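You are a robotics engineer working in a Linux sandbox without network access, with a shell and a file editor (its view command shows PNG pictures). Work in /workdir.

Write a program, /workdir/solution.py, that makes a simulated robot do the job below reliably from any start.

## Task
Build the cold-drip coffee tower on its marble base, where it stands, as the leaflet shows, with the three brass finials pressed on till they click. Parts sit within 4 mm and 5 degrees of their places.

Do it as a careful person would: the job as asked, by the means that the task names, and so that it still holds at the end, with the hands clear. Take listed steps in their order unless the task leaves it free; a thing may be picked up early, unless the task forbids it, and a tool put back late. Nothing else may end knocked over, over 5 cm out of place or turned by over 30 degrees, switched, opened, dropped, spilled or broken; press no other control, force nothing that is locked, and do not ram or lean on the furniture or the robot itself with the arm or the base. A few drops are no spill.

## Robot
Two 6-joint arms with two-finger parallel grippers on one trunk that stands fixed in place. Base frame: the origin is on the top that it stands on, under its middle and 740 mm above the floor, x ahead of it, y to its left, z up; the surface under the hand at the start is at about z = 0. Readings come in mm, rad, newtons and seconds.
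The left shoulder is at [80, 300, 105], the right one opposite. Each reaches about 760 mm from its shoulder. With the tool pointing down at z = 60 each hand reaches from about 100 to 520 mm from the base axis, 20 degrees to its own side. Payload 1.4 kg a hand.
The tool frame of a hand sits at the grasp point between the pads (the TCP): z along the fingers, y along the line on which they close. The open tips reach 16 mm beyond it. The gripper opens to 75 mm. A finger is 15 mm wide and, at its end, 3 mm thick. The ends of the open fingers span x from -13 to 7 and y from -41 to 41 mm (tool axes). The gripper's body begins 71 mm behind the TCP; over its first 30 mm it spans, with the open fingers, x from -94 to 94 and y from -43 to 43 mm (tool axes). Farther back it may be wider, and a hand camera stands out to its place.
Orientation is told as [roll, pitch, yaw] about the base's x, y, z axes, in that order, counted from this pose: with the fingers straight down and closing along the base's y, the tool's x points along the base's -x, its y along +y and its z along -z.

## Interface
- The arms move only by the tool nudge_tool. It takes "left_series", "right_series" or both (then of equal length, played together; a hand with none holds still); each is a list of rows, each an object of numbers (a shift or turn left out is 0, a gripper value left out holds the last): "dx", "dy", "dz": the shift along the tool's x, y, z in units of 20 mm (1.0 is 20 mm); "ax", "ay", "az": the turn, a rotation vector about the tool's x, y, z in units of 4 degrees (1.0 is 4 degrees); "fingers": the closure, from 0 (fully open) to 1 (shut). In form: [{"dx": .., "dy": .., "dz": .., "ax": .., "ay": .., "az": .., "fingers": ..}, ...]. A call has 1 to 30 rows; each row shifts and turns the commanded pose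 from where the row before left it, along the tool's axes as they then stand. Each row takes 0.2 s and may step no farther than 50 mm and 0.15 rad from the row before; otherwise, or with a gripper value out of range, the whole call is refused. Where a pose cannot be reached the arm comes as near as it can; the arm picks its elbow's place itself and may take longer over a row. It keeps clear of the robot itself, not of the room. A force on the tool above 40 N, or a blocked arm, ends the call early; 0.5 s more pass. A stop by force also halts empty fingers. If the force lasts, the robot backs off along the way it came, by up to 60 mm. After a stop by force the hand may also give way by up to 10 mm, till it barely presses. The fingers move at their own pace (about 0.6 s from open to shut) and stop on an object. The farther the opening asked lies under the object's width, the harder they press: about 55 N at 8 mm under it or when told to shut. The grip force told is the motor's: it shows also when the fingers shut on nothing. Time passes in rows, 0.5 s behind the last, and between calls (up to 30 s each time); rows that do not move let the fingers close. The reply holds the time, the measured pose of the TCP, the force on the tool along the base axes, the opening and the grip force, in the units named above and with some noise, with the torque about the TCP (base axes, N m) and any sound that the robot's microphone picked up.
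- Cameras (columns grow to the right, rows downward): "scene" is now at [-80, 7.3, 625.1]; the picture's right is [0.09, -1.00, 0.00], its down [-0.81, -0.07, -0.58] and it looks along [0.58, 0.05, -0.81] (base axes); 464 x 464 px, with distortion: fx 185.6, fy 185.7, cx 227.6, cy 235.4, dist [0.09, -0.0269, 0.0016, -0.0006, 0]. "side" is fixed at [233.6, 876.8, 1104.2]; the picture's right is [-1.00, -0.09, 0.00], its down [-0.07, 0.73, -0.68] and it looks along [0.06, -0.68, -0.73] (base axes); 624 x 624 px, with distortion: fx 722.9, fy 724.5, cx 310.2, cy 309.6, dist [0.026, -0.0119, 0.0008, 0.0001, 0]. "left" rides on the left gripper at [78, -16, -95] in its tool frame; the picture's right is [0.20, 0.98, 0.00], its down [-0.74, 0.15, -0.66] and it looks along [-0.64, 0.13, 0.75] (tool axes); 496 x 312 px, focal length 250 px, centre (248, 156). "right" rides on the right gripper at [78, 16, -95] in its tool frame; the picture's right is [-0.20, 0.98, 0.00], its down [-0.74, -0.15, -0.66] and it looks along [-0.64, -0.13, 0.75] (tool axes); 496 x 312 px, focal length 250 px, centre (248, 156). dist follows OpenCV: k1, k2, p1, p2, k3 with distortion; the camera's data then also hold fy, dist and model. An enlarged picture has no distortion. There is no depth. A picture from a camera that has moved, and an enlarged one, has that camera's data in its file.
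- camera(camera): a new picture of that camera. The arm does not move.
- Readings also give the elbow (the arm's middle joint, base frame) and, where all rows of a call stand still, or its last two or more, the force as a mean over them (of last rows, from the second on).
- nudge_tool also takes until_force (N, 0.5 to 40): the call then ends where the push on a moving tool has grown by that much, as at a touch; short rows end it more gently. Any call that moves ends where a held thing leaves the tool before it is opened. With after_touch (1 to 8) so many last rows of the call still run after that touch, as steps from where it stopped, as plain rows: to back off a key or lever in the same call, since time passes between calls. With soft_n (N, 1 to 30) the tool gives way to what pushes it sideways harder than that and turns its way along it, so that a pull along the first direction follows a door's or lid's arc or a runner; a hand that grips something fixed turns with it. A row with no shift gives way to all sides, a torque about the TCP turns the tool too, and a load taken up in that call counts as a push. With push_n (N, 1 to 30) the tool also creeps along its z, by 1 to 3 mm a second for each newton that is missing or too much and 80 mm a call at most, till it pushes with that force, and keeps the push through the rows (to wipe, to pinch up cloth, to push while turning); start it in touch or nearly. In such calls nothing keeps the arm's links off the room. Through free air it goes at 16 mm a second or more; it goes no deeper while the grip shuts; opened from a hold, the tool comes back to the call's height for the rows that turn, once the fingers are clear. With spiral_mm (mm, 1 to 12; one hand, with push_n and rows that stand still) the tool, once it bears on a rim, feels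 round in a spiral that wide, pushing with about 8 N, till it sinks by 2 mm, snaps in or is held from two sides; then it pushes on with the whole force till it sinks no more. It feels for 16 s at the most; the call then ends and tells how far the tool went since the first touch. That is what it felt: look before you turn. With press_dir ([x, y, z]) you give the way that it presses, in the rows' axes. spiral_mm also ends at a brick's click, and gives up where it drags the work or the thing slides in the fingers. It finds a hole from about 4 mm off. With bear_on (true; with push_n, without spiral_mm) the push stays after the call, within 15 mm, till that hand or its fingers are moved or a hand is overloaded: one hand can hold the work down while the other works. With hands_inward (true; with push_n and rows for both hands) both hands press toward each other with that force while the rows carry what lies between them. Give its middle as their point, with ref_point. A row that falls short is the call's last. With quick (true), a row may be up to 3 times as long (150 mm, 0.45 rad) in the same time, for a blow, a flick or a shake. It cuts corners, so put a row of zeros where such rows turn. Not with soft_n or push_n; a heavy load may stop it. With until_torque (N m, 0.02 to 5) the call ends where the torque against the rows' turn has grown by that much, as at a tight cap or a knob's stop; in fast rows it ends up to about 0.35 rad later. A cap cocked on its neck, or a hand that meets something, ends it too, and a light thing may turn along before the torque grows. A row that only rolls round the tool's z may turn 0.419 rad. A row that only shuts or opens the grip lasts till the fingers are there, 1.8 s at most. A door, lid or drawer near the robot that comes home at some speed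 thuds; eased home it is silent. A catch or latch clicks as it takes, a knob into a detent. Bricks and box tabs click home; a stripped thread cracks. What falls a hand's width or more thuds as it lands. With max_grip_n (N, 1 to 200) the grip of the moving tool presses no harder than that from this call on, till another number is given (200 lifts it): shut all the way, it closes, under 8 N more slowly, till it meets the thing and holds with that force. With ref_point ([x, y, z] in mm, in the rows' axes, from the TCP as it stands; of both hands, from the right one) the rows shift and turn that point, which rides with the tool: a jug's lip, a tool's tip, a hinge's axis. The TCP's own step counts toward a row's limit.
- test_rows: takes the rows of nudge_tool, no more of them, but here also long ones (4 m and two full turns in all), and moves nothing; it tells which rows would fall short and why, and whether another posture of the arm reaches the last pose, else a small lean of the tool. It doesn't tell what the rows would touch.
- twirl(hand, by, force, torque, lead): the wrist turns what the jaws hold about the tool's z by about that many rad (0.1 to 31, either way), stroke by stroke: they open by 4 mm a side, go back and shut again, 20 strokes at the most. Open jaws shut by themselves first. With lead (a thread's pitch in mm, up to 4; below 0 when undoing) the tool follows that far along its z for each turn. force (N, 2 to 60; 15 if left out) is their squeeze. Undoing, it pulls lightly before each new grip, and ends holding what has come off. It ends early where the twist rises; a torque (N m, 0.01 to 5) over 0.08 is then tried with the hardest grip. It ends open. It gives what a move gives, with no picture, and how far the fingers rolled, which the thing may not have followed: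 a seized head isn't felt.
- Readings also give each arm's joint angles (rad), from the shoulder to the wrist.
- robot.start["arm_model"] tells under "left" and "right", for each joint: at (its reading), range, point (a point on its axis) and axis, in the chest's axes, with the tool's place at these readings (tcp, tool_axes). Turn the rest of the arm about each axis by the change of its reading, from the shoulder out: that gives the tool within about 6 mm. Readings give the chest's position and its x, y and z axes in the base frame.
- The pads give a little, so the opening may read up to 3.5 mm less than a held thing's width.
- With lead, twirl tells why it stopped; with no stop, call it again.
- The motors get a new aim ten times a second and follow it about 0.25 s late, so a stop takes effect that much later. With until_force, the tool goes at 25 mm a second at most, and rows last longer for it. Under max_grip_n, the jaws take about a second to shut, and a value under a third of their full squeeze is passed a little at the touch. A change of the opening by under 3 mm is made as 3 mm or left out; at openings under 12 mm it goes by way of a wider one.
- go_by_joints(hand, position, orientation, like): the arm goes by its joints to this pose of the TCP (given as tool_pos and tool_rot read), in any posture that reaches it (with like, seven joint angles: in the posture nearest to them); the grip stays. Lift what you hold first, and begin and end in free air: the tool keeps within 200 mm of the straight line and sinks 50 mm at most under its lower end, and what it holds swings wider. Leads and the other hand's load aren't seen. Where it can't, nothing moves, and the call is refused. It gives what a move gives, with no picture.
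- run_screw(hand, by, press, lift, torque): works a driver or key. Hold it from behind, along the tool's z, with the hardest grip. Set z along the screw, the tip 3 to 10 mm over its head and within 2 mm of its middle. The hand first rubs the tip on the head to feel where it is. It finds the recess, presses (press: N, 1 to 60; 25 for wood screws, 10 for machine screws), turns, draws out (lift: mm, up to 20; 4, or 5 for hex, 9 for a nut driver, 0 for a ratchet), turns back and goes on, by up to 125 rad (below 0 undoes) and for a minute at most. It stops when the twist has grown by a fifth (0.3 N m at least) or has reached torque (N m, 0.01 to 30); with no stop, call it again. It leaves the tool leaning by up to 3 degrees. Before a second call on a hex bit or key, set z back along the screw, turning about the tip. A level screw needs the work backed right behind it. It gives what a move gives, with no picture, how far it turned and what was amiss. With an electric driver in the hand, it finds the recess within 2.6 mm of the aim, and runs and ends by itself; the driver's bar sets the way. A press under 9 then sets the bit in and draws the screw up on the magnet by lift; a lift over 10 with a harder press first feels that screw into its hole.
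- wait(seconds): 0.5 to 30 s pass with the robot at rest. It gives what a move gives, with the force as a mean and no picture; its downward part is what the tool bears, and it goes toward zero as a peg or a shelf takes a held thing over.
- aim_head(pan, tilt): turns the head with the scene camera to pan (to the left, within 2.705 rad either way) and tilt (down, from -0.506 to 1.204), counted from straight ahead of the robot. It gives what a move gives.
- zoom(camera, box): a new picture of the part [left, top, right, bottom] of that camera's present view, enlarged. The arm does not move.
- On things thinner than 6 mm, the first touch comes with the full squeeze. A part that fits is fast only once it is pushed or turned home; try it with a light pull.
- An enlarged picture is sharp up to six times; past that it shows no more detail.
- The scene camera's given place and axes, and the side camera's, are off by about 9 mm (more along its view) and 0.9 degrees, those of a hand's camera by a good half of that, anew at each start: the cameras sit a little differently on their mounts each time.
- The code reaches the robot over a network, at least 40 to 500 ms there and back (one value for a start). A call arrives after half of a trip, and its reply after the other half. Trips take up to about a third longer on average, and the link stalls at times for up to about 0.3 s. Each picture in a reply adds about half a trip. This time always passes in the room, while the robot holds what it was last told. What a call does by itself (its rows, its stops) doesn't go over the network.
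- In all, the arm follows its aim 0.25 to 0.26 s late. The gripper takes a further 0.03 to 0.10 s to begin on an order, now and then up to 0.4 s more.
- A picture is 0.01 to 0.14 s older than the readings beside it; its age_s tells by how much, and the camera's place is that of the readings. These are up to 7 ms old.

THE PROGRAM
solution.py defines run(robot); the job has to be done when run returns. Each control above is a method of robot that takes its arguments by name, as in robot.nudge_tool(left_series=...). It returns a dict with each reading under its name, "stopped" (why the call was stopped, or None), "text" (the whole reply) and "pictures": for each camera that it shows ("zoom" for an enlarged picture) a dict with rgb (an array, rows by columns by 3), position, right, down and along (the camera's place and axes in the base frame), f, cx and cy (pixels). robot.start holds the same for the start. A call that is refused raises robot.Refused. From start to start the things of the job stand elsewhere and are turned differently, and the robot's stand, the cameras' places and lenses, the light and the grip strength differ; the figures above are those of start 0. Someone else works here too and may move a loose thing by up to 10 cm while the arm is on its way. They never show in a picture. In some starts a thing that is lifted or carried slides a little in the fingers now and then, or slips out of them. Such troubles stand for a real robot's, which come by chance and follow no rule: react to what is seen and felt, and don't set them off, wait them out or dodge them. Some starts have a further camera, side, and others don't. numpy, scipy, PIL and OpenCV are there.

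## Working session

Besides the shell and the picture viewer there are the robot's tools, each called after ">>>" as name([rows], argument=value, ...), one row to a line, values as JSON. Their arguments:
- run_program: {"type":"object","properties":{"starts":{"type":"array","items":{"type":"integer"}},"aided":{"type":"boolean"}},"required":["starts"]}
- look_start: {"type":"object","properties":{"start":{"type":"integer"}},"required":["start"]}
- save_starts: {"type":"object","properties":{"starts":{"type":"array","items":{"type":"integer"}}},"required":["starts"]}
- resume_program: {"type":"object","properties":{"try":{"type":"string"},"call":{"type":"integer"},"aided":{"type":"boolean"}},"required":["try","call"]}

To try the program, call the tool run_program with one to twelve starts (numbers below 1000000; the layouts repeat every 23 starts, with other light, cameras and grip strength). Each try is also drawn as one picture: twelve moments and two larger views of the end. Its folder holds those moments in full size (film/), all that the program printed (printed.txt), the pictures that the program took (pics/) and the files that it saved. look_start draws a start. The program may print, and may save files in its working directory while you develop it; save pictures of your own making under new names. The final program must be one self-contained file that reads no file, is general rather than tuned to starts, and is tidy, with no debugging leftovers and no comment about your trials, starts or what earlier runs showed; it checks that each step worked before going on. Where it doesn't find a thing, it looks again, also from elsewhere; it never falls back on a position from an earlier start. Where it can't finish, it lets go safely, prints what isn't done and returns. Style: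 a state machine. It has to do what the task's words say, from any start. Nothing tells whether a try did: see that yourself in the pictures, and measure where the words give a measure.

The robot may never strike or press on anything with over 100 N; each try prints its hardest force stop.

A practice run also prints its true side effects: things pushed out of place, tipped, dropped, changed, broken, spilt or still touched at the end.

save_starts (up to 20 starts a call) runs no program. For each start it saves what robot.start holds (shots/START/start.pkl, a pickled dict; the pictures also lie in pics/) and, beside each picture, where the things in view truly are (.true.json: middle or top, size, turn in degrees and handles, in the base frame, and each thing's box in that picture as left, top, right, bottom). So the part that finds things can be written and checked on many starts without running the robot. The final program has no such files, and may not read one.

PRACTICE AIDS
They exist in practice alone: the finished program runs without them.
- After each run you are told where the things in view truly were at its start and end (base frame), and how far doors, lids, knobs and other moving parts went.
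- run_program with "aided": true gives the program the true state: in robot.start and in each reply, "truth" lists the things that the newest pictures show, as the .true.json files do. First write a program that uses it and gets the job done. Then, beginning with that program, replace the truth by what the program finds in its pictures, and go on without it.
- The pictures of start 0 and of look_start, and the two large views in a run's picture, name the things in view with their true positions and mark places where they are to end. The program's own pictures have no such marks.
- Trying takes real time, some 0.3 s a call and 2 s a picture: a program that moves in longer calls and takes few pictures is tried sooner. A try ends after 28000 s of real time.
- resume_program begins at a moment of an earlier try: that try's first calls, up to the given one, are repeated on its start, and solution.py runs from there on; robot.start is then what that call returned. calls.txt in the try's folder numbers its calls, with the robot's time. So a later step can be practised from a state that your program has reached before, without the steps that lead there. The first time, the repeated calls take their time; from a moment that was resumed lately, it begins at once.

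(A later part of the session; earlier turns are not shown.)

```bash
cd /workdir && for f in t4 t7 t12 t14 t17 mont; do echo "## $f"; cat $f.py; done; ls runs; ls runs/014* | head -30
```

```text
## t4
from lib import *
DISC=Kind('disc',BASE.shape[:2],BASE.tubes[:1])
def truth(s):
    out=[]
    for n in('scene','side'):
        f=f'shots/{s}/pics/000_{n}.true.json'
        if os.path.exists(f): out=max(out,json.load(open(f))['things'],key=len)
    return out
NAMES={'long post':LONG_POST,'short post':SHORT_POST,'round shelf':SHELF,'carafe':CARAFE,'brew cup':CUP,'water tank':TANK,'filter disc':FILTER,'drip screen':SCREEN,'tank lid':LID,'brass finial':FINIAL}
def load(run):
    st,L=pickle.load(open(run+'/log.pkl','rb')); w=World(st); views=[]
    for s,_,r,p in L:
        w.read(r); views.append(View(w.arms[s=='right'],w.arms[s!='right'],r,p))
    return w,views
RUNS=['runs/010_start4']+sorted(glob.glob('runs/011_*'))
if __name__=='__main__':
  out={}
  for run in RUNS:
    s=int(run.split('start')[1]); w,views=load(run); tr=truth(s); t0=time.time()
    O=np.array([t for t in tr if t['name']=='short post'][0]['centre'][:2])+[52,142]
    for v in views[:2]+views[9:11]: w.read(v.readings); w.measure_fingers(v)
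    base=w.add(DISC,pose((O[0]+80,O[1]-10,8)),spread(20,0.05*DEG,0.5,1*DEG)); sup=[]
    for v in views: w.read(v.readings); sup.append(w.measure(v,base) or 0); v.maps={}
    print(s,base.pose[:2,3]-O-[70,0],np.array(sup),round(time.time()-t0,1))
    base.kind=BASE; mat=w.add(MAT,base.pose,spread(2,0.01*DEG,0.1,0.2*DEG),anchor=base)
    for t in tr:
        if t['tilt']==0: K=NAMES[t['name']]; w.add(K,base.pose@pose(np.array(t['centre'])-[O[0]+70,O[1],8+K.height/2]),spread(1,0.3*DEG,0.5,1*DEG),anchor=base)
    for a in w.arms: w.covariance[a.slots,a.slots]+=(0.2*a.ERROR_SIZES)**2
    S={}
    for v in views:
        w.read(v.readings)
        for k,x in w.observe(v,w.things).items(): S.setdefault(k.kind.name,[]).append(x)
        v.maps={}
    print('   ',{k:round(float(np.mean(x)),2) for k,x in S.items()},round(time.time()-t0,1))
    print('   ',[((inverse(base.pose)@t.pose)[:3,3]).round(1).tolist() for t in w.things[1:4]],w.arms[0].errors[9:12]/DEG,w.arms[1].errors[9:12]/DEG)
    for v in views: v.rgb=v.image=None; v.picture=None
    out[run]=([v.pose for v in views],[(t.kind.name,t.pose) for t in w.things],[(a.errors,a.camera.local) for a in w.arms])
  pickle.dump(out,open('cal.pkl','wb'))
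## t7
from t4 import *
cal=pickle.load(open('cal.pkl','rb')); KN={k.name:k for k in (BASE,MAT,*NAMES.values())}
def truepose(t):
    K=NAMES[t['name']]
    R=turn(2,t['yaw']*DEG+np.pi)@turn(1,t['tilt']*DEG) if K is not SHELF else turn(2,(t['yaw']+90)*DEG)
    return K,pose(t['centre'],R)@pose((0,0,-K.height/2))
def build(s):
    st,L=pickle.load(open(RUNS[0]+'/log.pkl','rb')); w=World(st); tr=truth(s)
    O=np.array([t for t in tr if t['name']=='short post'][0]['centre'][:2])+[52,142]
    w.base=w.add(BASE,pose((O[0]+70,O[1],8)),spread(1,1)); w.mat=w.add(MAT,w.base.pose,spread(1,1)); w.surveyed=True
    for t in tr: w.add(*truepose(t),spread(1,1))
    return w
if __name__=='__main__':
  for s in map(int,sys.argv[1:]):
    w=build(s); B=w.base.pose; t0=time.time(); done=set()
    seq=[(CARAFE,(0,0,20))]+[(LONG_POST,(*PINS[i],20)) for i in (0,2,1)]+[(SHELF,(0,0,140)),(CUP,(0,0,118)),(FILTER,(0,0,153)),(SCREEN,(0,0,203))]+[(SHORT_POST,(*PINS[i],150)) for i in (0,1,2)]+[(SHELF,(0,0,255))]+[(FINIAL,(*PINS[i],265)) for i in (0,1,2)]+[(TANK,(0,0,233)),(LID,(0,0,335))]
    out=[]
    for K,p in seq:
        parts=[t for t in w.things if t.kind is K and t not in done]
        if not parts: continue
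        pl=plan_move(w,parts,B@pose(p)); G=pl.grasp
        out.append('%s:%s%.1f a%d h%d'%(K.name.split()[0][:5],pl.arm.side[0],pl.cost,round(math.atan2(-G[2,0],-G[2,2])/DEG),pl.grip[0]))
        pl.part.local=B@pose(p); done.add(pl.part)
    print(s,' | '.join(out),round(time.time()-t0,1))
## t12
from t4 import *
class A: pass
def vload(f):
    d=pickle.load(open(f,'rb')); pic=dict(d['pic'],rgb=cv2.imdecode(d['png'],1)); a=A(); a.camera=A(); a.camera.pose=d['pose']
    return View(a,a,None,pic),d
def over(v,K,T,scale=2):
    im=cv2.resize((255*(v.picture['rgb'][:,:,::-1]/255)**0.7).astype(np.uint8),None,fx=scale,fy=scale,interpolation=cv2.INTER_CUBIC)
    o=Outline(v,K,T,lambda p:np.zeros(len(p),bool),8)
    for p in (o.pixels+0.5)*scale-0.5: cv2.circle(im,(int(p[0]*16),int(p[1]*16)),12,(0,255,0),-1,cv2.LINE_AA,4)
    return im[::-1,::-1].copy()
if __name__=='__main__':
    K=Kind('c',[Lathe([(25, STEP), (28, STEP), (28, 90), (25, 90), (25, 87)],clear=True),Lathe([(0,0),(3.5,0),(3.5,8),(20.5,17),(20.5,32)],clear=True)])
    ims=[]
    for n in (71,73,74,75):
        v,d=vload('runs/015_start2/v%03d.pkl'%n); T=[t[1] for t in d['things'] if t[2]][0]; ims.append(over(v,K,T))
    montage(ims,'v/m1.png',2,800)
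## t14
from t4 import *
from t7 import truepose
cal=pickle.load(open('cal.pkl','rb'))
KINDS=[SHELF,TANK,CUP,LONG_POST,SHORT_POST,CARAFE,LID,FILTER,SCREEN,FINIAL]
def setup(run,use=None):
    s=int(run.split('start')[1]); w,views=load(run); poses,things,arms=cal[run]
    for v,p in zip(views,poses): v.pose=p
    for a,(e,c) in zip(w.arms,arms): a.errors[:]=e; a.camera.local=c; a.colour_cast=colour_cast([v for v in views if v.arm is a])
    w.base=w.add(BASE,things[0][1],spread(1,1)); w.mat=w.add(MAT,things[1][1],spread(1,1))
    tr=truth(s); O=np.array([t for t in tr if t['name']=='short post'][0]['centre'][:2])+[52,142]
    tt=[(NAMES[t['name']],apply(things[0][1],(np.array(t['centre'])-np.r_[O+[70,0],8])[None])[0],t['tilt']) for t in tr]
    return w,[views[i] for i in use] if use else views,tt
if __name__=='__main__':
  for run in [RUNS[int(i)] for i in sys.argv[1:]]:
    w,views,tt=setup(run,[0,1,3,4,5,6,7,9,10,12,13,14,15,16]); t0=time.time(); S=Search(w,views); line=[]
    for K in KINDS:
        n={SHELF:2,LONG_POST:3,SHORT_POST:3,FINIAL:3}.get(K,1); out=[]; t1=time.time(); got=0
        for poses in S.suspects(K,n+5):
            sc,T=S.trial(K,poses)
            if T is None: out.append('-'); continue
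            d,tl=min([(norm(c-along(T,K.height/2)),tl) for k,c,tl in tt if k is K]+[(999,0)])
            ok=d<11 or K is FINIAL and sc>12 and d>25
            tilt=angle_between(T[:3,2],UP)/DEG
            out.append('%s%.0f/%.0f'%('*' if ok else '',sc,100*S.best)+('(%.0f,%d/%d)'%(d,tilt,tl) if ok and (5<d<30 or abs(tilt-tl)>5) or d<30 and not ok else ''))
            if ok and S.free(K,T): w.add(K,T,spread(1,1)); got+=1
            if got==n: break
        line.append(K.name.split()[-1 if K is SCREEN else 0][:4]+':'+' '.join(out)+('' if got==n else ' !!'))
    print(run[5:],'%.0fs'%(time.time()-t0),' | '.join(line))
## t17
from t12 import *
cal=pickle.load(open('cal.pkl','rb'))
def fingerfit(w,arm,pic):
    w=World(w); arm=w.arms[arm]; v=View(arm,w.other(arm),None,pic); s=w.measure_fingers(v)
    return s,between(arm.camera_mount,arm.camera.local)/np.r_[1,1,1,DEG,DEG,DEG],w,v
st,L=pickle.load(open('runs/011_start13/log.pkl','rb'))
print('ref',between(Arm('right').camera_mount,cal['runs/011_start13'][2][1][1])/np.r_[1,1,1,DEG,DEG,DEG])
pics=[vload('runs/015_start13/v%03d.pkl'%n)[0].picture for n in (5,6,7,8)]; ims=[]
for p in pics+[dict(pics[0],rgb=np.uint8(np.mean([p['rgb'] for p in pics],0)))]:
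    s,d,w,v=fingerfit(st,1,p); print(round(s,2),d); ims.append(draw(w,v,[v.arm.fingers],1.5))
montage(ims[:2]+ims[3:],'v/m1.png',2,700)
for run in RUNS:
    st,L=pickle.load(open(run+'/log.pkl','rb'))
    for a in (0,1):
        P=[l[3] for l in L if (l[0]=='right')==a]; R=[fingerfit(st,a,p) for p in P[:5]]; m=fingerfit(st,a,dict(P[0],rgb=np.uint8(np.mean([p['rgb'] for p in P[:3]],0))))
        print(run[9:],a,round(m[0],2),m[1].round(1),' '.join('%.2f/%.1f'%(r[0],norm(r[1][:3]-m[1][:3])) for r in R))
## mont
import sys,cv2,numpy as np
def montage(files,out,cols=3,w=600,labels=None):
    ims=[]
    for i,f in enumerate(files):
        im=cv2.imread(f) if isinstance(f,str) else f
        s=w/im.shape[1]; im=cv2.resize(im,None,fx=s,fy=s,interpolation=cv2.INTER_CUBIC if s>1 else cv2.INTER_AREA)
        lab=labels[i] if labels else (f[-32:] if isinstance(f,str) else str(i))
        cv2.putText(im,lab,(4,14),0,0.45,(0,255,255),1)
        ims.append(im)
    h=max(i.shape[0] for i in ims)
    rows=(len(ims)+cols-1)//cols
    M=np.zeros((rows*h,cols*w,3),np.uint8)
    for k,im in enumerate(ims):
        M[k//cols*h:k//cols*h+im.shape[0],k%cols*w:k%cols*w+im.shape[1]]=im[:, :w]
    cv2.imwrite(out,M)
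if __name__=='__main__':
    montage(sys.argv[4:],sys.argv[1],int(sys.argv[2]),int(sys.argv[3]))
002_start1
004_start2
005_start2
006_start2
007_start12
007_start2
007_start5
008_start2
009_start4
010_start4
011_start0
011_start1
011_start13
011_start15
011_start18
011_start20
011_start21
011_start3
011_start32
011_start5
011_start6
011_start7
012_start1
012_start13
013_start12
013_start2
013_start5
014_start2
014_start5
015_start1
015_start13
015_start2
016_start2
runs/014_start2:
calls.txt
film
film.png
log.pkl
pics
printed.txt
solution.py

runs/014_start5:
calls.txt
film
film.png
log.pkl
pics
printed.txt
solution.py
```

View /workdir/start0/pics/000_scene.png

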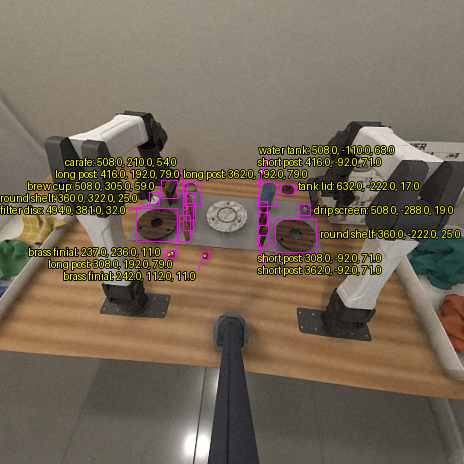

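```bash
cd /workdir && cut -c1-170 runs/015_start2/log.txt | sed -n '1,75p'; echo ...; cut -c1-170 runs/015_start2/log.txt | awk '/^lower shelf/,/^filter/' | head -100
```

```text
[SURVEY] t=0 cpu=1 call=0
   v001 l marble:0.82 mat:0.78 carafe:0.73 long:0.87 long:0.84 long:0.83 shelf:0.79 finial:0.82 water:0.78 finial:0.81 brew:0.78
   v002 l marble:0.82 long:0.85 long:0.84 water:0.74 mat:0.78 long:0.84 short:0.76 lid:0.40 shelf:0.78 short:0.76 drip:0.36 short:0.85 finial:0.84
   v003 l marble:0.80 mat:0.83 shelf:0.85 long:0.78 short:0.79 carafe:0.69 short:0.77 short:0.73 water:0.71 long:0.64 finial:0.79 finial:0.76 long:0.81 drip:0.60 lid:0.76
   v004 l shelf:0.84 carafe:0.69 mat:0.72 brew:0.69 filter:0.84 long:0.82 long:0.85
   v005 r marble:0.82 mat:0.78 carafe:0.70 lid:0.76 water:0.73 short:0.84 short:0.82 short:0.85 shelf:0.77 drip:0.62
   v006 r marble:0.79 carafe:0.72 mat:0.82 short:0.84 short:0.80 short:0.80 long:0.84 long:0.78 brew:0.76 filter:0.56 shelf:0.75 finial:0.77 finial:0.77 shelf:0.85 long:0
   v007 r mat:0.73 marble:0.82 shelf:0.81 carafe:0.72 short:0.70 lid:0.78 water:0.75 drip:0.74 short:0.64 long:0.84 short:0.74 long:0.87 long:0.85 finial:0.65 shelf:0.78
   v008 r shelf:0.82 mat:0.73 water:0.71 lid:0.81 drip:0.74 short:0.84 short:0.83
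things 18
[CHOOSE] t=76 cpu=11 call=34
carafe left cost 0.7 slant 45 (80, 52.6, 5, 0)
[REACH] t=76 cpu=11 call=34
   v009 l carafe:0.75 marble:0.80 brew:0.79 long:0.86
[GRASP] t=91 cpu=12 call=38
   steer [ 2.7 -1.4 -1.1] [ 0.4  0.9 -0. ]
   steer [2.  0.4 1.7] [-0.1 -0.  -0. ]
   steer [ 10.2 -14.  -15.6] [-0.1 -0.  -0. ]
   v010 l carafe:0.75
   steer [  5.4  -9.  -13.6] [-0.  -0.1  0.1]
   steer [-0.6 -0.3 -0.7] [0.1 0.2 0.1]
   gap 51.6 for 52.6
   steer [ 0.  0. 17.] [0. 0. 0.]
   steer [ 3.2 -0.8  7.1] [-0.3 -1.5 -0.2]
   steer [ 1.4 -0.9  4.5] [-0.2 -0.7 -0. ]
   v011 l carafe:0.68
   in hand [-3.1  0.5  1.1] [-0.2 -1.3 -0.2] gap 51.6
[CARRY] t=104 cpu=12 call=48
   v012 l carafe:0.70 marble:0.72
   v013 r 
   v014 l 
   v015 r marble:0.74 carafe:0.65
   offset [-2.6  1.6 16.4] [ 0.4  0.1 -0.5] F [ 0.66 -0.17 -1.01]
[SEAT] t=118 cpu=14 call=57
   steer [ 2.5 -1.1 -7.4] [-0.4 -0.1  0.5]
   steer [ 0.9 -0.5  2.1] [-0.1 -0.2 -0.1]
   v016 l carafe:0.71 marble:0.69
   v017 r marble:0.73 carafe:0.68
   offset [-2.1  0.2  8. ] [ 0.1  0.3 -0.1] F [-0.38  0.67 -1.34]
   steer [ 1.7 -0.1 -2. ] [-0.1 -0.3  0.1]
   steer [-0.   0.3 -1.7] [ 0.1  0.  -0. ]
   steer [ 0.2 -0.2 -0.9] [ 0.1 -0.1 -0. ]
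   down to 1.9 reads [-0.1 -0.9  2.7] [-0.1 -0.  -0.1] F [ 0.  -0.4  0.1] stalls 0
   down to -2.3 reads [ 1.8 -1.4  1.2] [-0.4 -0.4  0. ] F [ 0.4 -0.1  0.8] stalls 1
   down to -3.0 reads [ 1.6 -1.5  1.2] [-0.3 -0.5 -0. ] F [-1.  0.  0.] stalls 2
   v018 l carafe:0.72 marble:0.70
   v019 r marble:0.72 carafe:0.68
   offset [ 0.6 -0.8  0.6] [ 0.3 -0.3 -0.3] F [ 0.03 -0.1  -0.08]
[RELEASE] t=132 cpu=16 call=70
[CHECK] t=138 cpu=16 call=73
   v020 l carafe:0.78 marble:0.69
   v021 r marble:0.72 carafe:0.70
   offset [ 0.3 -0.9  0.2] [ 0.4 -0.2 -0. ] F [ 0.13 -0.34  0.2 ]
[CHOOSE] t=139 cpu=16 call=76
long post 1 left cost 1.1 slant 50 (92, 18.6, 3, 0)
[REACH] t=139 cpu=17 call=76
   v022 l shelf:0.85 long:0.84 long:0.83 long:0.88
[GRASP] t=153 cpu=19 call=81
   steer [-4.8  1.9 -0.3] [-0.1 -0.2 -0.1]
   steer [-0.5  0.6  0.3] [ 0.1 -0.1  0. ]
   steer [ 18.4 -10.2  -9.8] [ 0.1 -0.1  0. ]
   v023 l long:0.85
   steer [14.5 -7.9 -6.3] [ 0.1  0.1 -0.1]
   steer [ 1.5 -0.6  1.9] [-0.1 -0.1 -0.1]
   steer [0.5 0.1 0.7] [-0.1 -0.2 -0. ]
   gap 17.8 for 18.6
   steer [ 0.  0. 25.] [0. 0. 0.]
   steer [ 1.9 -0.3  2.6] [-0.5 -0.7  0.2]
   v024 l long:0.75
   in hand [-0.3  0.1 -0.5] [-0.2 -0.3  0.2] gap 17.8
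[CARRY] t=165 cpu=19 call=91
   v025 l long:0.74
   v026 r marble:0.72 long:0.86
   offset [ 1.5 -2.8 24.4] [-0.5  0.2  0. ] F [-0.6   0.27 -1.  ]
[SEAT] t=182 cpu=20 call=98
...
lower shelf right cost 0.6 slant 40 (8, 58, 8, 47)
[REACH] t=325 cpu=35 call=202
   v057 r shelf:0.82
[GRASP] t=338 cpu=36 call=207
   steer [ 0.8 -0.8 -3. ] [ 0.2  0.1 -0.2]
   steer [  9.6   4.2 -24.8] [ 0.2  0.1 -0.2]
   v058 r shelf:0.83
   steer [  5.7   4.4 -14.6] [0.2 0.1 0.4]
   steer [ 0.3  0.3 -0.3] [-0.1 -0.1  0. ]
   gap 53.3 for 58
   steer [ 0.  0. 35.] [0. 0. 0.]
   steer [4.8 0.5 5.9] [ 0.1 -1.6  0.1]
   steer [ 2.4 -0.1  3. ] [-0.1 -0.7  0.1]
   v059 r shelf:0.83
   in hand [ 0.2 -0.9 -0.1] [0.1 0.1 0.2] gap 53.3
[CARRY] t=350 cpu=37 call=216
   v060 r shelf:0.86 long:0.84 long:0.84 long:0.88
   v061 l 
   v062 r 
   v063 l shelf:0.81 long:0.84 marble:0.68 long:0.79 long:0.87
   offset [-0.3  0.7 34.7] [ 0.   0.1 -0.1] F [-0.59 -0.64 -1.51]
[SEAT] t=367 cpu=39 call=225
   steer [ 0.2 -0.7 -7.8] [-0.  -0.1  0.1]
   steer [ 0.2  0.2 -0.6] [ 0.3 -0.4  0. ]
   v064 r shelf:0.86 long:0.87 long:0.88 long:0.79 marble:0.81
   v065 l shelf:0.78 marble:0.64 long:0.84 long:0.79 long:0.86
   offset [-0.5  0.5 27.3] [-0.2  0.4 -0. ] F [ 0.45  0.56 -0.46]
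   steer [ 0.4 -0.6 -3.4] [ 0.2 -0.4  0. ]
   steer [ 0.8 -1.2  3.2] [ 0.1 -0.3 -0.3]
   steer [-0.1  0.5  1.9] [ 0.2 -0.4 -0.1]
   steer [-0.1 -0.7  0.4] [-0.1  0.1 -0.1]
   down to 18.9 reads [-0.1  0.5 18.9] [-0.1 -0.   0.2] F [ 1.2 -0.4 -0.9] stalls 0
   down to 13.9 reads [-0.2 -0.6 14.7] [ 0.1 -0.1 -0.2] F [ 0.9  0.4 -0.9] stalls 0
   down to 2.7 reads [-0.1 -0.1  3.5] [-0.1 -0.1 -0.1] F [ 0.5  0.5 -0.8] stalls 0
   down to -3.0 reads [0.9 0.3 0.6] [ 0.2 -0.3  0.1] F [2.  2.4 0.9] stalls 0
[RELEASE] t=383 cpu=40 call=237
[CHECK] t=388 cpu=40 call=240
   v066 r shelf:0.80 long:0.86 long:0.85 marble:0.71
   v067 l shelf:0.77 marble:0.63 long:0.83 long:0.82 long:0.80
   offset [-0.5  0.5  0.4] [-0.1  0.2  0.1] F [ 0.02 -0.27 -0.22]
[CHOOSE] t=389 cpu=41 call=243
brew cup left cost 0.6 slant 45 (70, 56, 0, 0)
[REACH] t=389 cpu=41 call=243
   v068 l brew:0.78 filter:0.82
[GRASP] t=403 cpu=41 call=248
   steer [ 0.8  2.8 -1.4] [-0.3  0.5  0.3]
   steer [ 17.6   2.8 -18.6] [-0.3  0.5  0.3]
   v069 l brew:0.72
   steer [ 12.3   0.3 -10.8] [ 0.1 -0.3  0. ]
   steer [-0.6 -0.6 -1.4] [-0.   0.3 -0. ]
   gap 56.4 for 56
   steer [ 0.  0. 46.] [0. 0. 0.]
   steer [ 3.2 -0.6  6.8] [-0.1 -1.2 -0.1]
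   steer [1.2 0.1 3.4] [ 0.  -0.6  0. ]
   v070 l brew:0.76
   in hand [-0.5  0.2  0.2] [ 0.  -1.3 -0. ] gap 56.4
[CARRY] t=416 cpu=42 call=257
   v071 l brew:0.78 shelf:0.67
   v072 r 
   v073 l 
   v074 r shelf:0.69 brew:0.64 long:0.86 long:0.78
   offset [-0.6  2.1 45.6] [0.3 0.5 0.3] F [ 0.09  0.03 -0.73]
[SEAT] t=429 cpu=43 call=266
   steer [-0.  -1.7 -7.6] [-0.3 -0.5 -0.3]
   steer [ 0.2 -0.6  1.7] [-0.3 -0.4  0.1]
   v075 l brew:0.76 shelf:0.61
   v076 r shelf:0.67 brew:0.72 long:0.86 long:0.76
   offset [-0.8  1.3 36.2] [0.4 0.4 0. ] F [ 0.93 -0.48  0.  ]
   steer [ 0.3 -0.8 -1.2] [-0.4 -0.4 -0. ]
   steer [-0.6  0.   0.4] [-0.2 -0.2 -0.2]
   steer [-0.2 -0.2 -0.2] [-0.   0.1  0. ]
   down to 30.2 reads [ 0.2  0.3 30.5] [ 0.1  0.  -0. ] F [ 0.5 -0.4  0.8] stalls 0
   down to 25.5 reads [-0.3  0.2 26.5] [ 0. -0. -0.] F [ 1.3 -1.   0.6] stalls 0
   down to 14.5 reads [ 0.1 -0.  14.6] [0.1 0.1 0. ] F [-0.1  0.  -0.8] stalls 0
   down to 2.6 reads [-0.8  0.1  2.4] [0.1 0.1 0. ] F [-0.1  0.1 -0.7] stalls 0
   down to -3.0 reads [ 2.2 -0.4  0.6] [-0.5 -0.5  0.1] F [-1.2  1.5 -2. ] stalls 0
[RELEASE] t=445 cpu=44 call=277
[CHECK] t=449 cpu=44 call=280
   v077 l brew:0.76 shelf:0.61 long:0.32
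   v078 r shelf:0.67 brew:0.75 long:0.84 long:0.83 long:0.74 marble:0.54
   offset [0.6 0.3 0.2] [0.2 0.1 0. ] F [ 0.72 -0.18  0.15]
[CHOOSE] t=451 cpu=45 call=283
filter disc left cost 1.8 slant 40 (43, 14, 9, 0)
```

```bash
cd /workdir && cut -c1-150 runs/015_start2/log.txt | awk '/^long post 1/,/^long post 3/' | tail -22; cut -c1-150 runs/015_start2/log.txt | awk '/^filter/,/^short post 2/' | grep -v steer; for r in runs/015_start1 runs/015_start13; do grep -E "^[a-z]" $r/log.txt | cut -c1-100; done
```

```text
[SEAT] t=182 cpu=20 call=98
   steer [-1.8  2.  -7.4] [ 0.5 -0.2 -0. ]
   steer [0.1 0.1 1.7] [-0.1 -0.2 -0.1]
   v027 l long:0.73
   v028 r marble:0.72 long:0.85
   offset [-0.1  0.8 14.8] [0.3 0.2 0. ] F [ 0.91 -0.72 -0.12]
   steer [-0.3 -0.3 -0.8] [-0.3 -0.2 -0. ]
   down to 9.8 reads [ 0.   0.8 11.2] [0.1 0.1 0.1] F [ 1.2 -0.4  0. ] stalls 0
   down to 6.2 reads [ 0.4 -0.5  9.7] [-0.1 -0.1 -0. ] F [ 0.3 -0.1  1.4] stalls 1
   down to 4.7 reads [ 0.5 -0.2  9.5] [-0.3 -0.3 -0. ] F [-0.2 -0.1  1.4] stalls 2
   v029 l long:0.74
   v030 r marble:0.71 long:0.85
   offset [ 0.4 -0.5  9.2] [-0.3 -0.2 -0.1] F [-0.28  0.03  0.77]
   down to 4.2 reads [-0.3 -0.1  4.9] [ 0.1  0.1 -0.1] F [-0.5  0.3  0. ] stalls 0
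   down to -3.0 reads [-0.1 -0.  -0.3] [ 0.2  0.3 -0.1] F [-0.2  0.1  1.2] stalls 0
[RELEASE] t=196 cpu=22 call=110
[CHECK] t=200 cpu=22 call=113
   v031 l long:0.86
   v032 r marble:0.69 long:0.88
   offset [ 0.1 -0.2 -0.5] [-0.2  0.2  0. ] F [ 0.4  -0.14 -0.23]
[CHOOSE] t=202 cpu=22 call=116
long post 3 left cost 0.9 slant 60 (75, 18.6, 3, 0)
filter disc left cost 1.8 slant 40 (43, 14, 9, 0)
[REACH] t=451 cpu=46 call=283
   v079 l filter:0.84
[GRASP] t=466 cpu=46 call=288
   v080 l filter:0.86
   gap 12.7 for 14
   v081 l filter:0.84
   in hand [ 0. -0. -0.] [ 0.2 -0.1 -0.1] gap 12.7
[CARRY] t=478 cpu=47 call=297
   v082 l brew:0.75 filter:0.81 shelf:0.65
   v083 r 
   v084 l 
   v085 r brew:0.74 shelf:0.61 filter:0.86 long:0.49 long:0.76
   offset [ 0.2  1.  59.4] [1.8 2.  0. ] F [-0.79  0.52 -0.55]
[SEAT] t=491 cpu=48 call=306
   v086 l filter:0.84 brew:0.82 shelf:0.63
   v087 r brew:0.75 shelf:0.60 filter:0.87 long:0.51 long:0.79
   offset [-2.6  1.6 60.8] [ 0.5  0.5 -0.1] F [-0.23  0.06 -0.38]
   down to 55.4 reads [ 1.  -0.3 53.7] [0.2 0.2 0.1] F [ 1.  -0.3  0.4] stalls 0
   down to 48.7 reads [-0.1 -1.  46.6] [-0.1 -0.2 -0. ] F [ 1.4 -0.5  0.6] stalls 0
   down to 34.6 reads [ 0.1 -0.  33.6] [-0.1 -0.2  0.1] F [ 1.  -0.7  0.4] stalls 0
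   down to 21.6 reads [-0.9 -0.1 19. ] [ 0.1 -0.1 -0. ] F [ 0.1  0.4 -0.8] stalls 0
   down to 7.0 reads [-0.9 -0.1  4.4] [ 0.1  0.2 -0.1] F [0.9 0.  0.8] stalls 0
[RELEASE] t=511 cpu=49 call=320
[CHECK] t=516 cpu=50 call=323
   v088 l brew:0.79 shelf:0.64 filter:0.64
   v089 r brew:0.78 filter:0.72 shelf:0.62 long:0.78 long:0.24
   offset [-0.1 -0.6  1.5] [-0.  -0.3  0. ] F [-0.82  0.67 -1.08]
[CHOOSE] t=517 cpu=51 call=326
drip screen right cost 1.7 slant 45 (21, 30, 9, 0)
[REACH] t=517 cpu=51 call=326
   v090 r drip:0.75 lid:0.72
[GRASP] t=535 cpu=52 call=332
   v091 r drip:0.69
   gap 28.8 for 30
   v092 r drip:0.73
   in hand [ 1.1 -0.2 -0.3] [0.3 0.7 0.1] gap 28.8
[CARRY] t=545 cpu=52 call=340
   v093 r drip:0.73 brew:0.77 shelf:0.70
   v094 l 
   v095 r 
   v096 l brew:0.78 drip:0.71 shelf:0.68 long:0.84
   offset [-0.7 -1.9 19.8] [-0.1 -0.   0.3] F [-0.1  -0.25 -0.78]
[SEAT] t=563 cpu=54 call=350
   v097 r drip:0.73 brew:0.76 shelf:0.68
   v098 l brew:0.77 drip:0.71 shelf:0.68 long:0.83
   offset [-0.1  0.1 10.6] [ 0.1 -0.   0.2] F [0.52 0.59 0.19]
   down to 2.3 reads [0.1 0.1 0.5] [ 0. -0.  0.] F [ 0.6 -0.4  0. ] stalls 0
[RELEASE] t=574 cpu=55 call=358
[CHECK] t=579 cpu=55 call=361
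   v099 r drip:0.74 shelf:0.70 brew:0.72
   v100 l drip:0.73 shelf:0.71 brew:0.78 long:0.76 long:0.80
   offset [ 0.   0.1 -0.5] [ 0.2  0.2 -0. ] F [-0.4  -0.11 -0.6 ]
[CHOOSE] t=580 cpu=56 call=364
short post 1 left cost 0.9 slant 60 (75, 18.6, 3, 0)
[REACH] t=580 cpu=56 call=364
   v101 l short:0.88 short:0.86 short:0.88 marble:0.66
[GRASP] t=593 cpu=57 call=369
   v102 l short:0.88
   gap 17.8 for 18.6
   v103 l short:0.77
   in hand [ 0.4  0.4 -0.1] [-0.1 -0.8  0.5] gap 17.8
[CARRY] t=605 cpu=58 call=378
   v104 l short:0.77
   v105 r short:0.89 shelf:0.83
   offset [-0.1  0.9 26.8] [ 0.2  0.3 -0.1] F [-0.28  0.15 -0.42]
[SEAT] t=619 cpu=59 call=385
   v106 l short:0.77
   v107 r short:0.88 shelf:0.87
   offset [ 0.2  0.7 14.8] [ 0.3  0.4 -0. ] F [ 0.28 -0.45 -0.49]
   down to 8.0 reads [ 0.8 -0.5 10.6] [-0.1 -0.1  0. ] F [ 1.3 -0.2  0.8] stalls 0
   down to 5.6 reads [ 0.9 -0.4 10.5] [-0.2 -0.4  0.1] F [ 0.  -0.3 -0.3] stalls 1
   down to 5.5 reads [-0.5 -0.   9.9] [-0.2 -0.3 -0. ] F [ 0.  -0.5 -0.3] stalls 2
   v108 l short:0.78
   v109 r short:0.86 shelf:0.87
   offset [-0.4  0.2 10.4] [-0.3 -0.2  0.1] F [-0.24  0.07 -0.35]
   down to 5.4 reads [-0.5 -0.1  6.3] [ 0.2  0.5 -0.1] F [-0.4  0.3 -1. ] stalls 0
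   down to -3.0 reads [ 0.2 -1.   0.9] [-0.1 -0.1 -0.1] F [ 0.1 -0.1  1.1] stalls 0
   down to -3.0 reads [ 0.4 -0.7  0.8] [-0.2 -0.2 -0.1] F [ 1.1  0.7 -0.4] stalls 1
   down to -3.0 reads [-0.1 -0.6  0.7] [-0.3 -0.4  0. ] F [0.3 0.1 1.4] stalls 2
   v110 l short:0.77
   v111 r short:0.82 shelf:0.89
   offset [ 0.  -0.7  0.8] [-0.4 -0.3 -0.1] F [ 0.27 -0.04  0.54]
[RELEASE] t=642 cpu=61 call=406
[CHECK] t=648 cpu=61 call=409
   v112 l short:0.89
   v113 r short:0.85 shelf:0.89
   offset [ 0.1 -0.5  0.7] [-0.2  0.3 -0. ] F [ 0.67 -0.43  0.17]
[CHOOSE] t=649 cpu=62 call=412
short post 2 left cost 0.8 slant 60 (58, 18.6, 3, 0)
things 18
carafe right cost 0.8 slant 55 (80, 52.6, 5, 0)
long post 1 right cost 1.0 slant 50 (92, 18.6, 3, 0)
things 18
carafe left cost 0.7 slant 45 (80, 52.6, 5, 0)
long post 1 left cost 1.1 slant 50 (92, 18.6, 3, 0)
```

View /workdir/runs/015_start2/film.png

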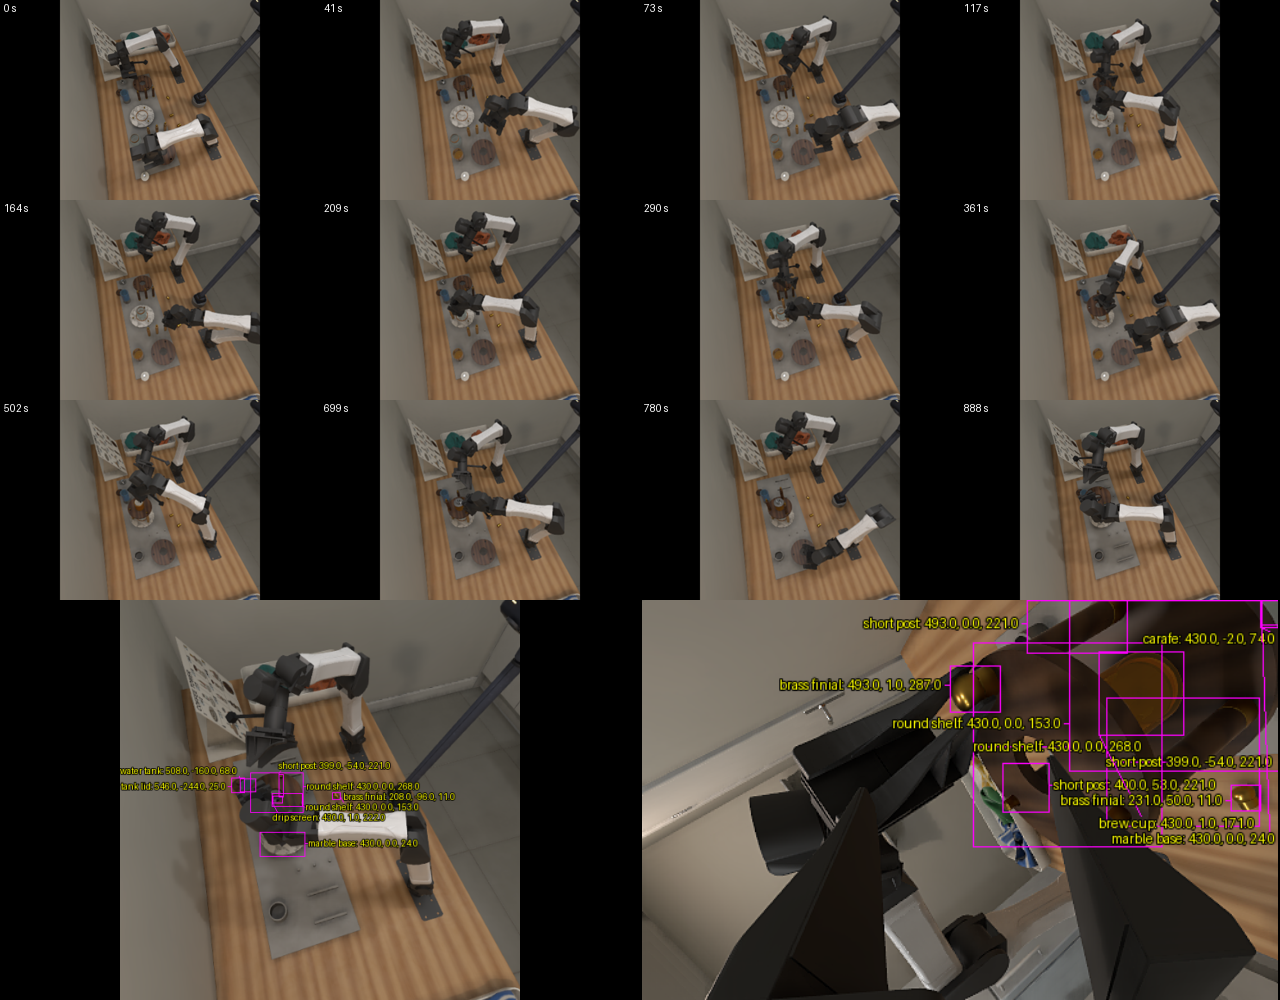

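```bash
cd /workdir && cut -c1-260 runs/016_start2/log.txt | grep -v "^$" | head -40; tail -5 runs/015_start1/log.txt | cut -c1-200;  tail -5 runs/015_start13/log.txt | cut -c1-200; cat runs/015_start1/printed.txt runs/015_start13/printed.txt
```

```text
[SEAT] t=866 cpu=2 call=544
   steer [ 2.5 -0.5 -8.9] [-0.6 -0.1  0.3]
   steer [-0.6  0.7  4.6] [-0.3 -1.  -0. ]
   v001 l shelf:0.87 finial:0.79 short:0.88
   v002 r shelf:0.81 finial:0.79 short:0.82
   offset [-0.5 -0.2 15.3] [0.3 0.4 0.1] F [ 0.94 -0.11 -0.01]
   steer [ 0.4  0.3 -1.3] [-0.3 -0.4 -0.1]
   steer [0.2 0.4 0.4] [-0.  -0.2  0.2]
   down to 8.6 reads [-0.4 -0.3  9.3] [-0.1 -0.1 -0.2] F [ 0.9 -0.6  0.1] stalls 0
   down to 4.3 reads [ 0.  -1.2  4.7] [-0.   0.1  0. ] F [ 1.9 -0.4  0.1] stalls 0
   down to -3.0 reads [0.4 0.1 2.1] [-0.2 -0.8 -0. ] F [-0.2  0.3  0.3] stalls 0
   down to -3.0 reads [ 0.4 -0.6  2. ] [-0.2 -0.8 -0.2] F [-0.2  0.7 -1.1] stalls 1
   down to -3.0 reads [-1.2  0.3  1.9] [0.  0.2 0.1] F [-0.3  0.  -0.5] stalls 2
   v003 l shelf:0.83 short:0.88
   v004 r shelf:0.81 finial:0.78 short:0.81
   offset [-1.  -0.4  2.6] [ 0.3 -0.3  0.1] F [-0.38  0.16 -1.04]
   down to -2.4 reads [-0.4  1.   2.7] [-0.3  0.7  0.2] F [0.1 0.2 0.1] stalls 3
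   down to -2.3 reads [-1.3 -0.9  3.1] [-0.  -0.2 -0.3] F [ 2.1 -0.4  0.8] stalls 4
   v005 l shelf:0.81 short:0.86
   v006 r shelf:0.79 finial:0.79 short:0.80
   offset [-0.3 -0.1  2.9] [ 0.2 -0.4 -0.3] F [-0.18 -0.46 -0.43]
   down to -2.1 reads [0.1 0.  2.8] [-0.2  0.6  0.3] F [-0.1 -0.7  0.2] stalls 5
   down to -2.2 reads [ 0.2 -0.4  2.8] [-0.3  0.1 -0. ] F [ 0.5 -0.6  0.1] stalls 6
   v007 l shelf:0.82 short:0.87
   v008 r shelf:0.81 finial:0.78 short:0.81
   offset [-0.2 -1.2  3. ] [-0.1  0.2 -0.3] F [ 0.29 -0.31  0.61]
   down to -2.0 reads [0.7 0.  3. ] [-0.  -0.7 -0.2] F [ 1.2 -1.4  1.2] stalls 7
   press 3 reads [-0.6  0.2  2.2] [0.5 0.8 0.6] F [-2.6  0.  -0.1]
   press 6 reads [0.6 2.2 1.5] [0.8 0.8 0.7] F [ 0.1 -1.7  3.6]
   press 9 reads [1.7 1.7 0.3] [0.8 0.6 1. ] F [ 1.8 -0.6  7.9]
   press 12 reads [ 1.8  1.5 -1.3] [0.5 0.8 0.8] F [ 1.  -1.6 10.6]
[RELEASE] t=901 cpu=5 call=574
   truth [('round shelf', [430.0, 0.0, 268.0], 0), ('brass finial', [492.0, 2.0, 288.0], 1)]
q [-0.34  0.38  1.24  0.41  0.93  0.36] lead/N [ 0.    0.01  0.    0.01 -0.01  0.  ]
   pulse 12 True reads [ 1.4  2.3 -1.3] [1.1 1.4 1. ] F [ 0.  -0.6  8.9] dt 2.3999999999999773 0.33249299038406477
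   eased [0.5 0.9 6.7] [0.  0.5 0.5] F [1.6 0.3 0.2]
   truth [('round shelf', [430.0, 0.0, 268.0], 0), ('brass finial', [492.0, 2.0, 291.0], 1)]
   pulse 14 True reads [ 1.4  2.8 -1.6] [1.4 2.1 1.1] F [ 0.8 -1.7 12.9] dt 2.3999999999999773 0.3279531404875483
   eased [-0.1  0.2  5. ] [0.5 1.1 0.3] F [ 2.4 -0.6 -0.2]
   truth [('round shelf', [430.0, 0.0, 268.0], 0), ('brass finial', [492.0, 2.0, 289.0], 2)]
   down to 5.2 reads [-0.  -0.4  8.8] [0.  0.2 0. ] F [-0.7  0.1 -0.6] stalls 6
   v031 r long:0.77
   v032 l marble:0.67 long:0.87
   offset [-0.7  0.5  8.9] [0.2 0.3 0.1] F [-0.37  0.09 -0.19]
   down to 3.9 reads [-0.8  0.6  7.5] [-0.   0.2  0.1] F [ 0.5  0.6 -0.4] stalls 7
   down to 6.4 reads [-2.4  0.8 11. ] [ 0.2  0.2 -0.1] F [-1.6  1.  -0.3] stalls 6
   v033 l long:0.80
   v034 r marble:0.35 long:0.52
   offset [-0.2  4.  11.9] [0.7 0.1 0.2] F [-0.86  0.78 -0.54]
   down to 6.9 reads [-2.3  0.2 11.3] [0.1 0.5 0.3] F [0.7 0.2 0.2] stalls 7
the long post 1 does not go into its place
the long post 1 does not go into its place
```

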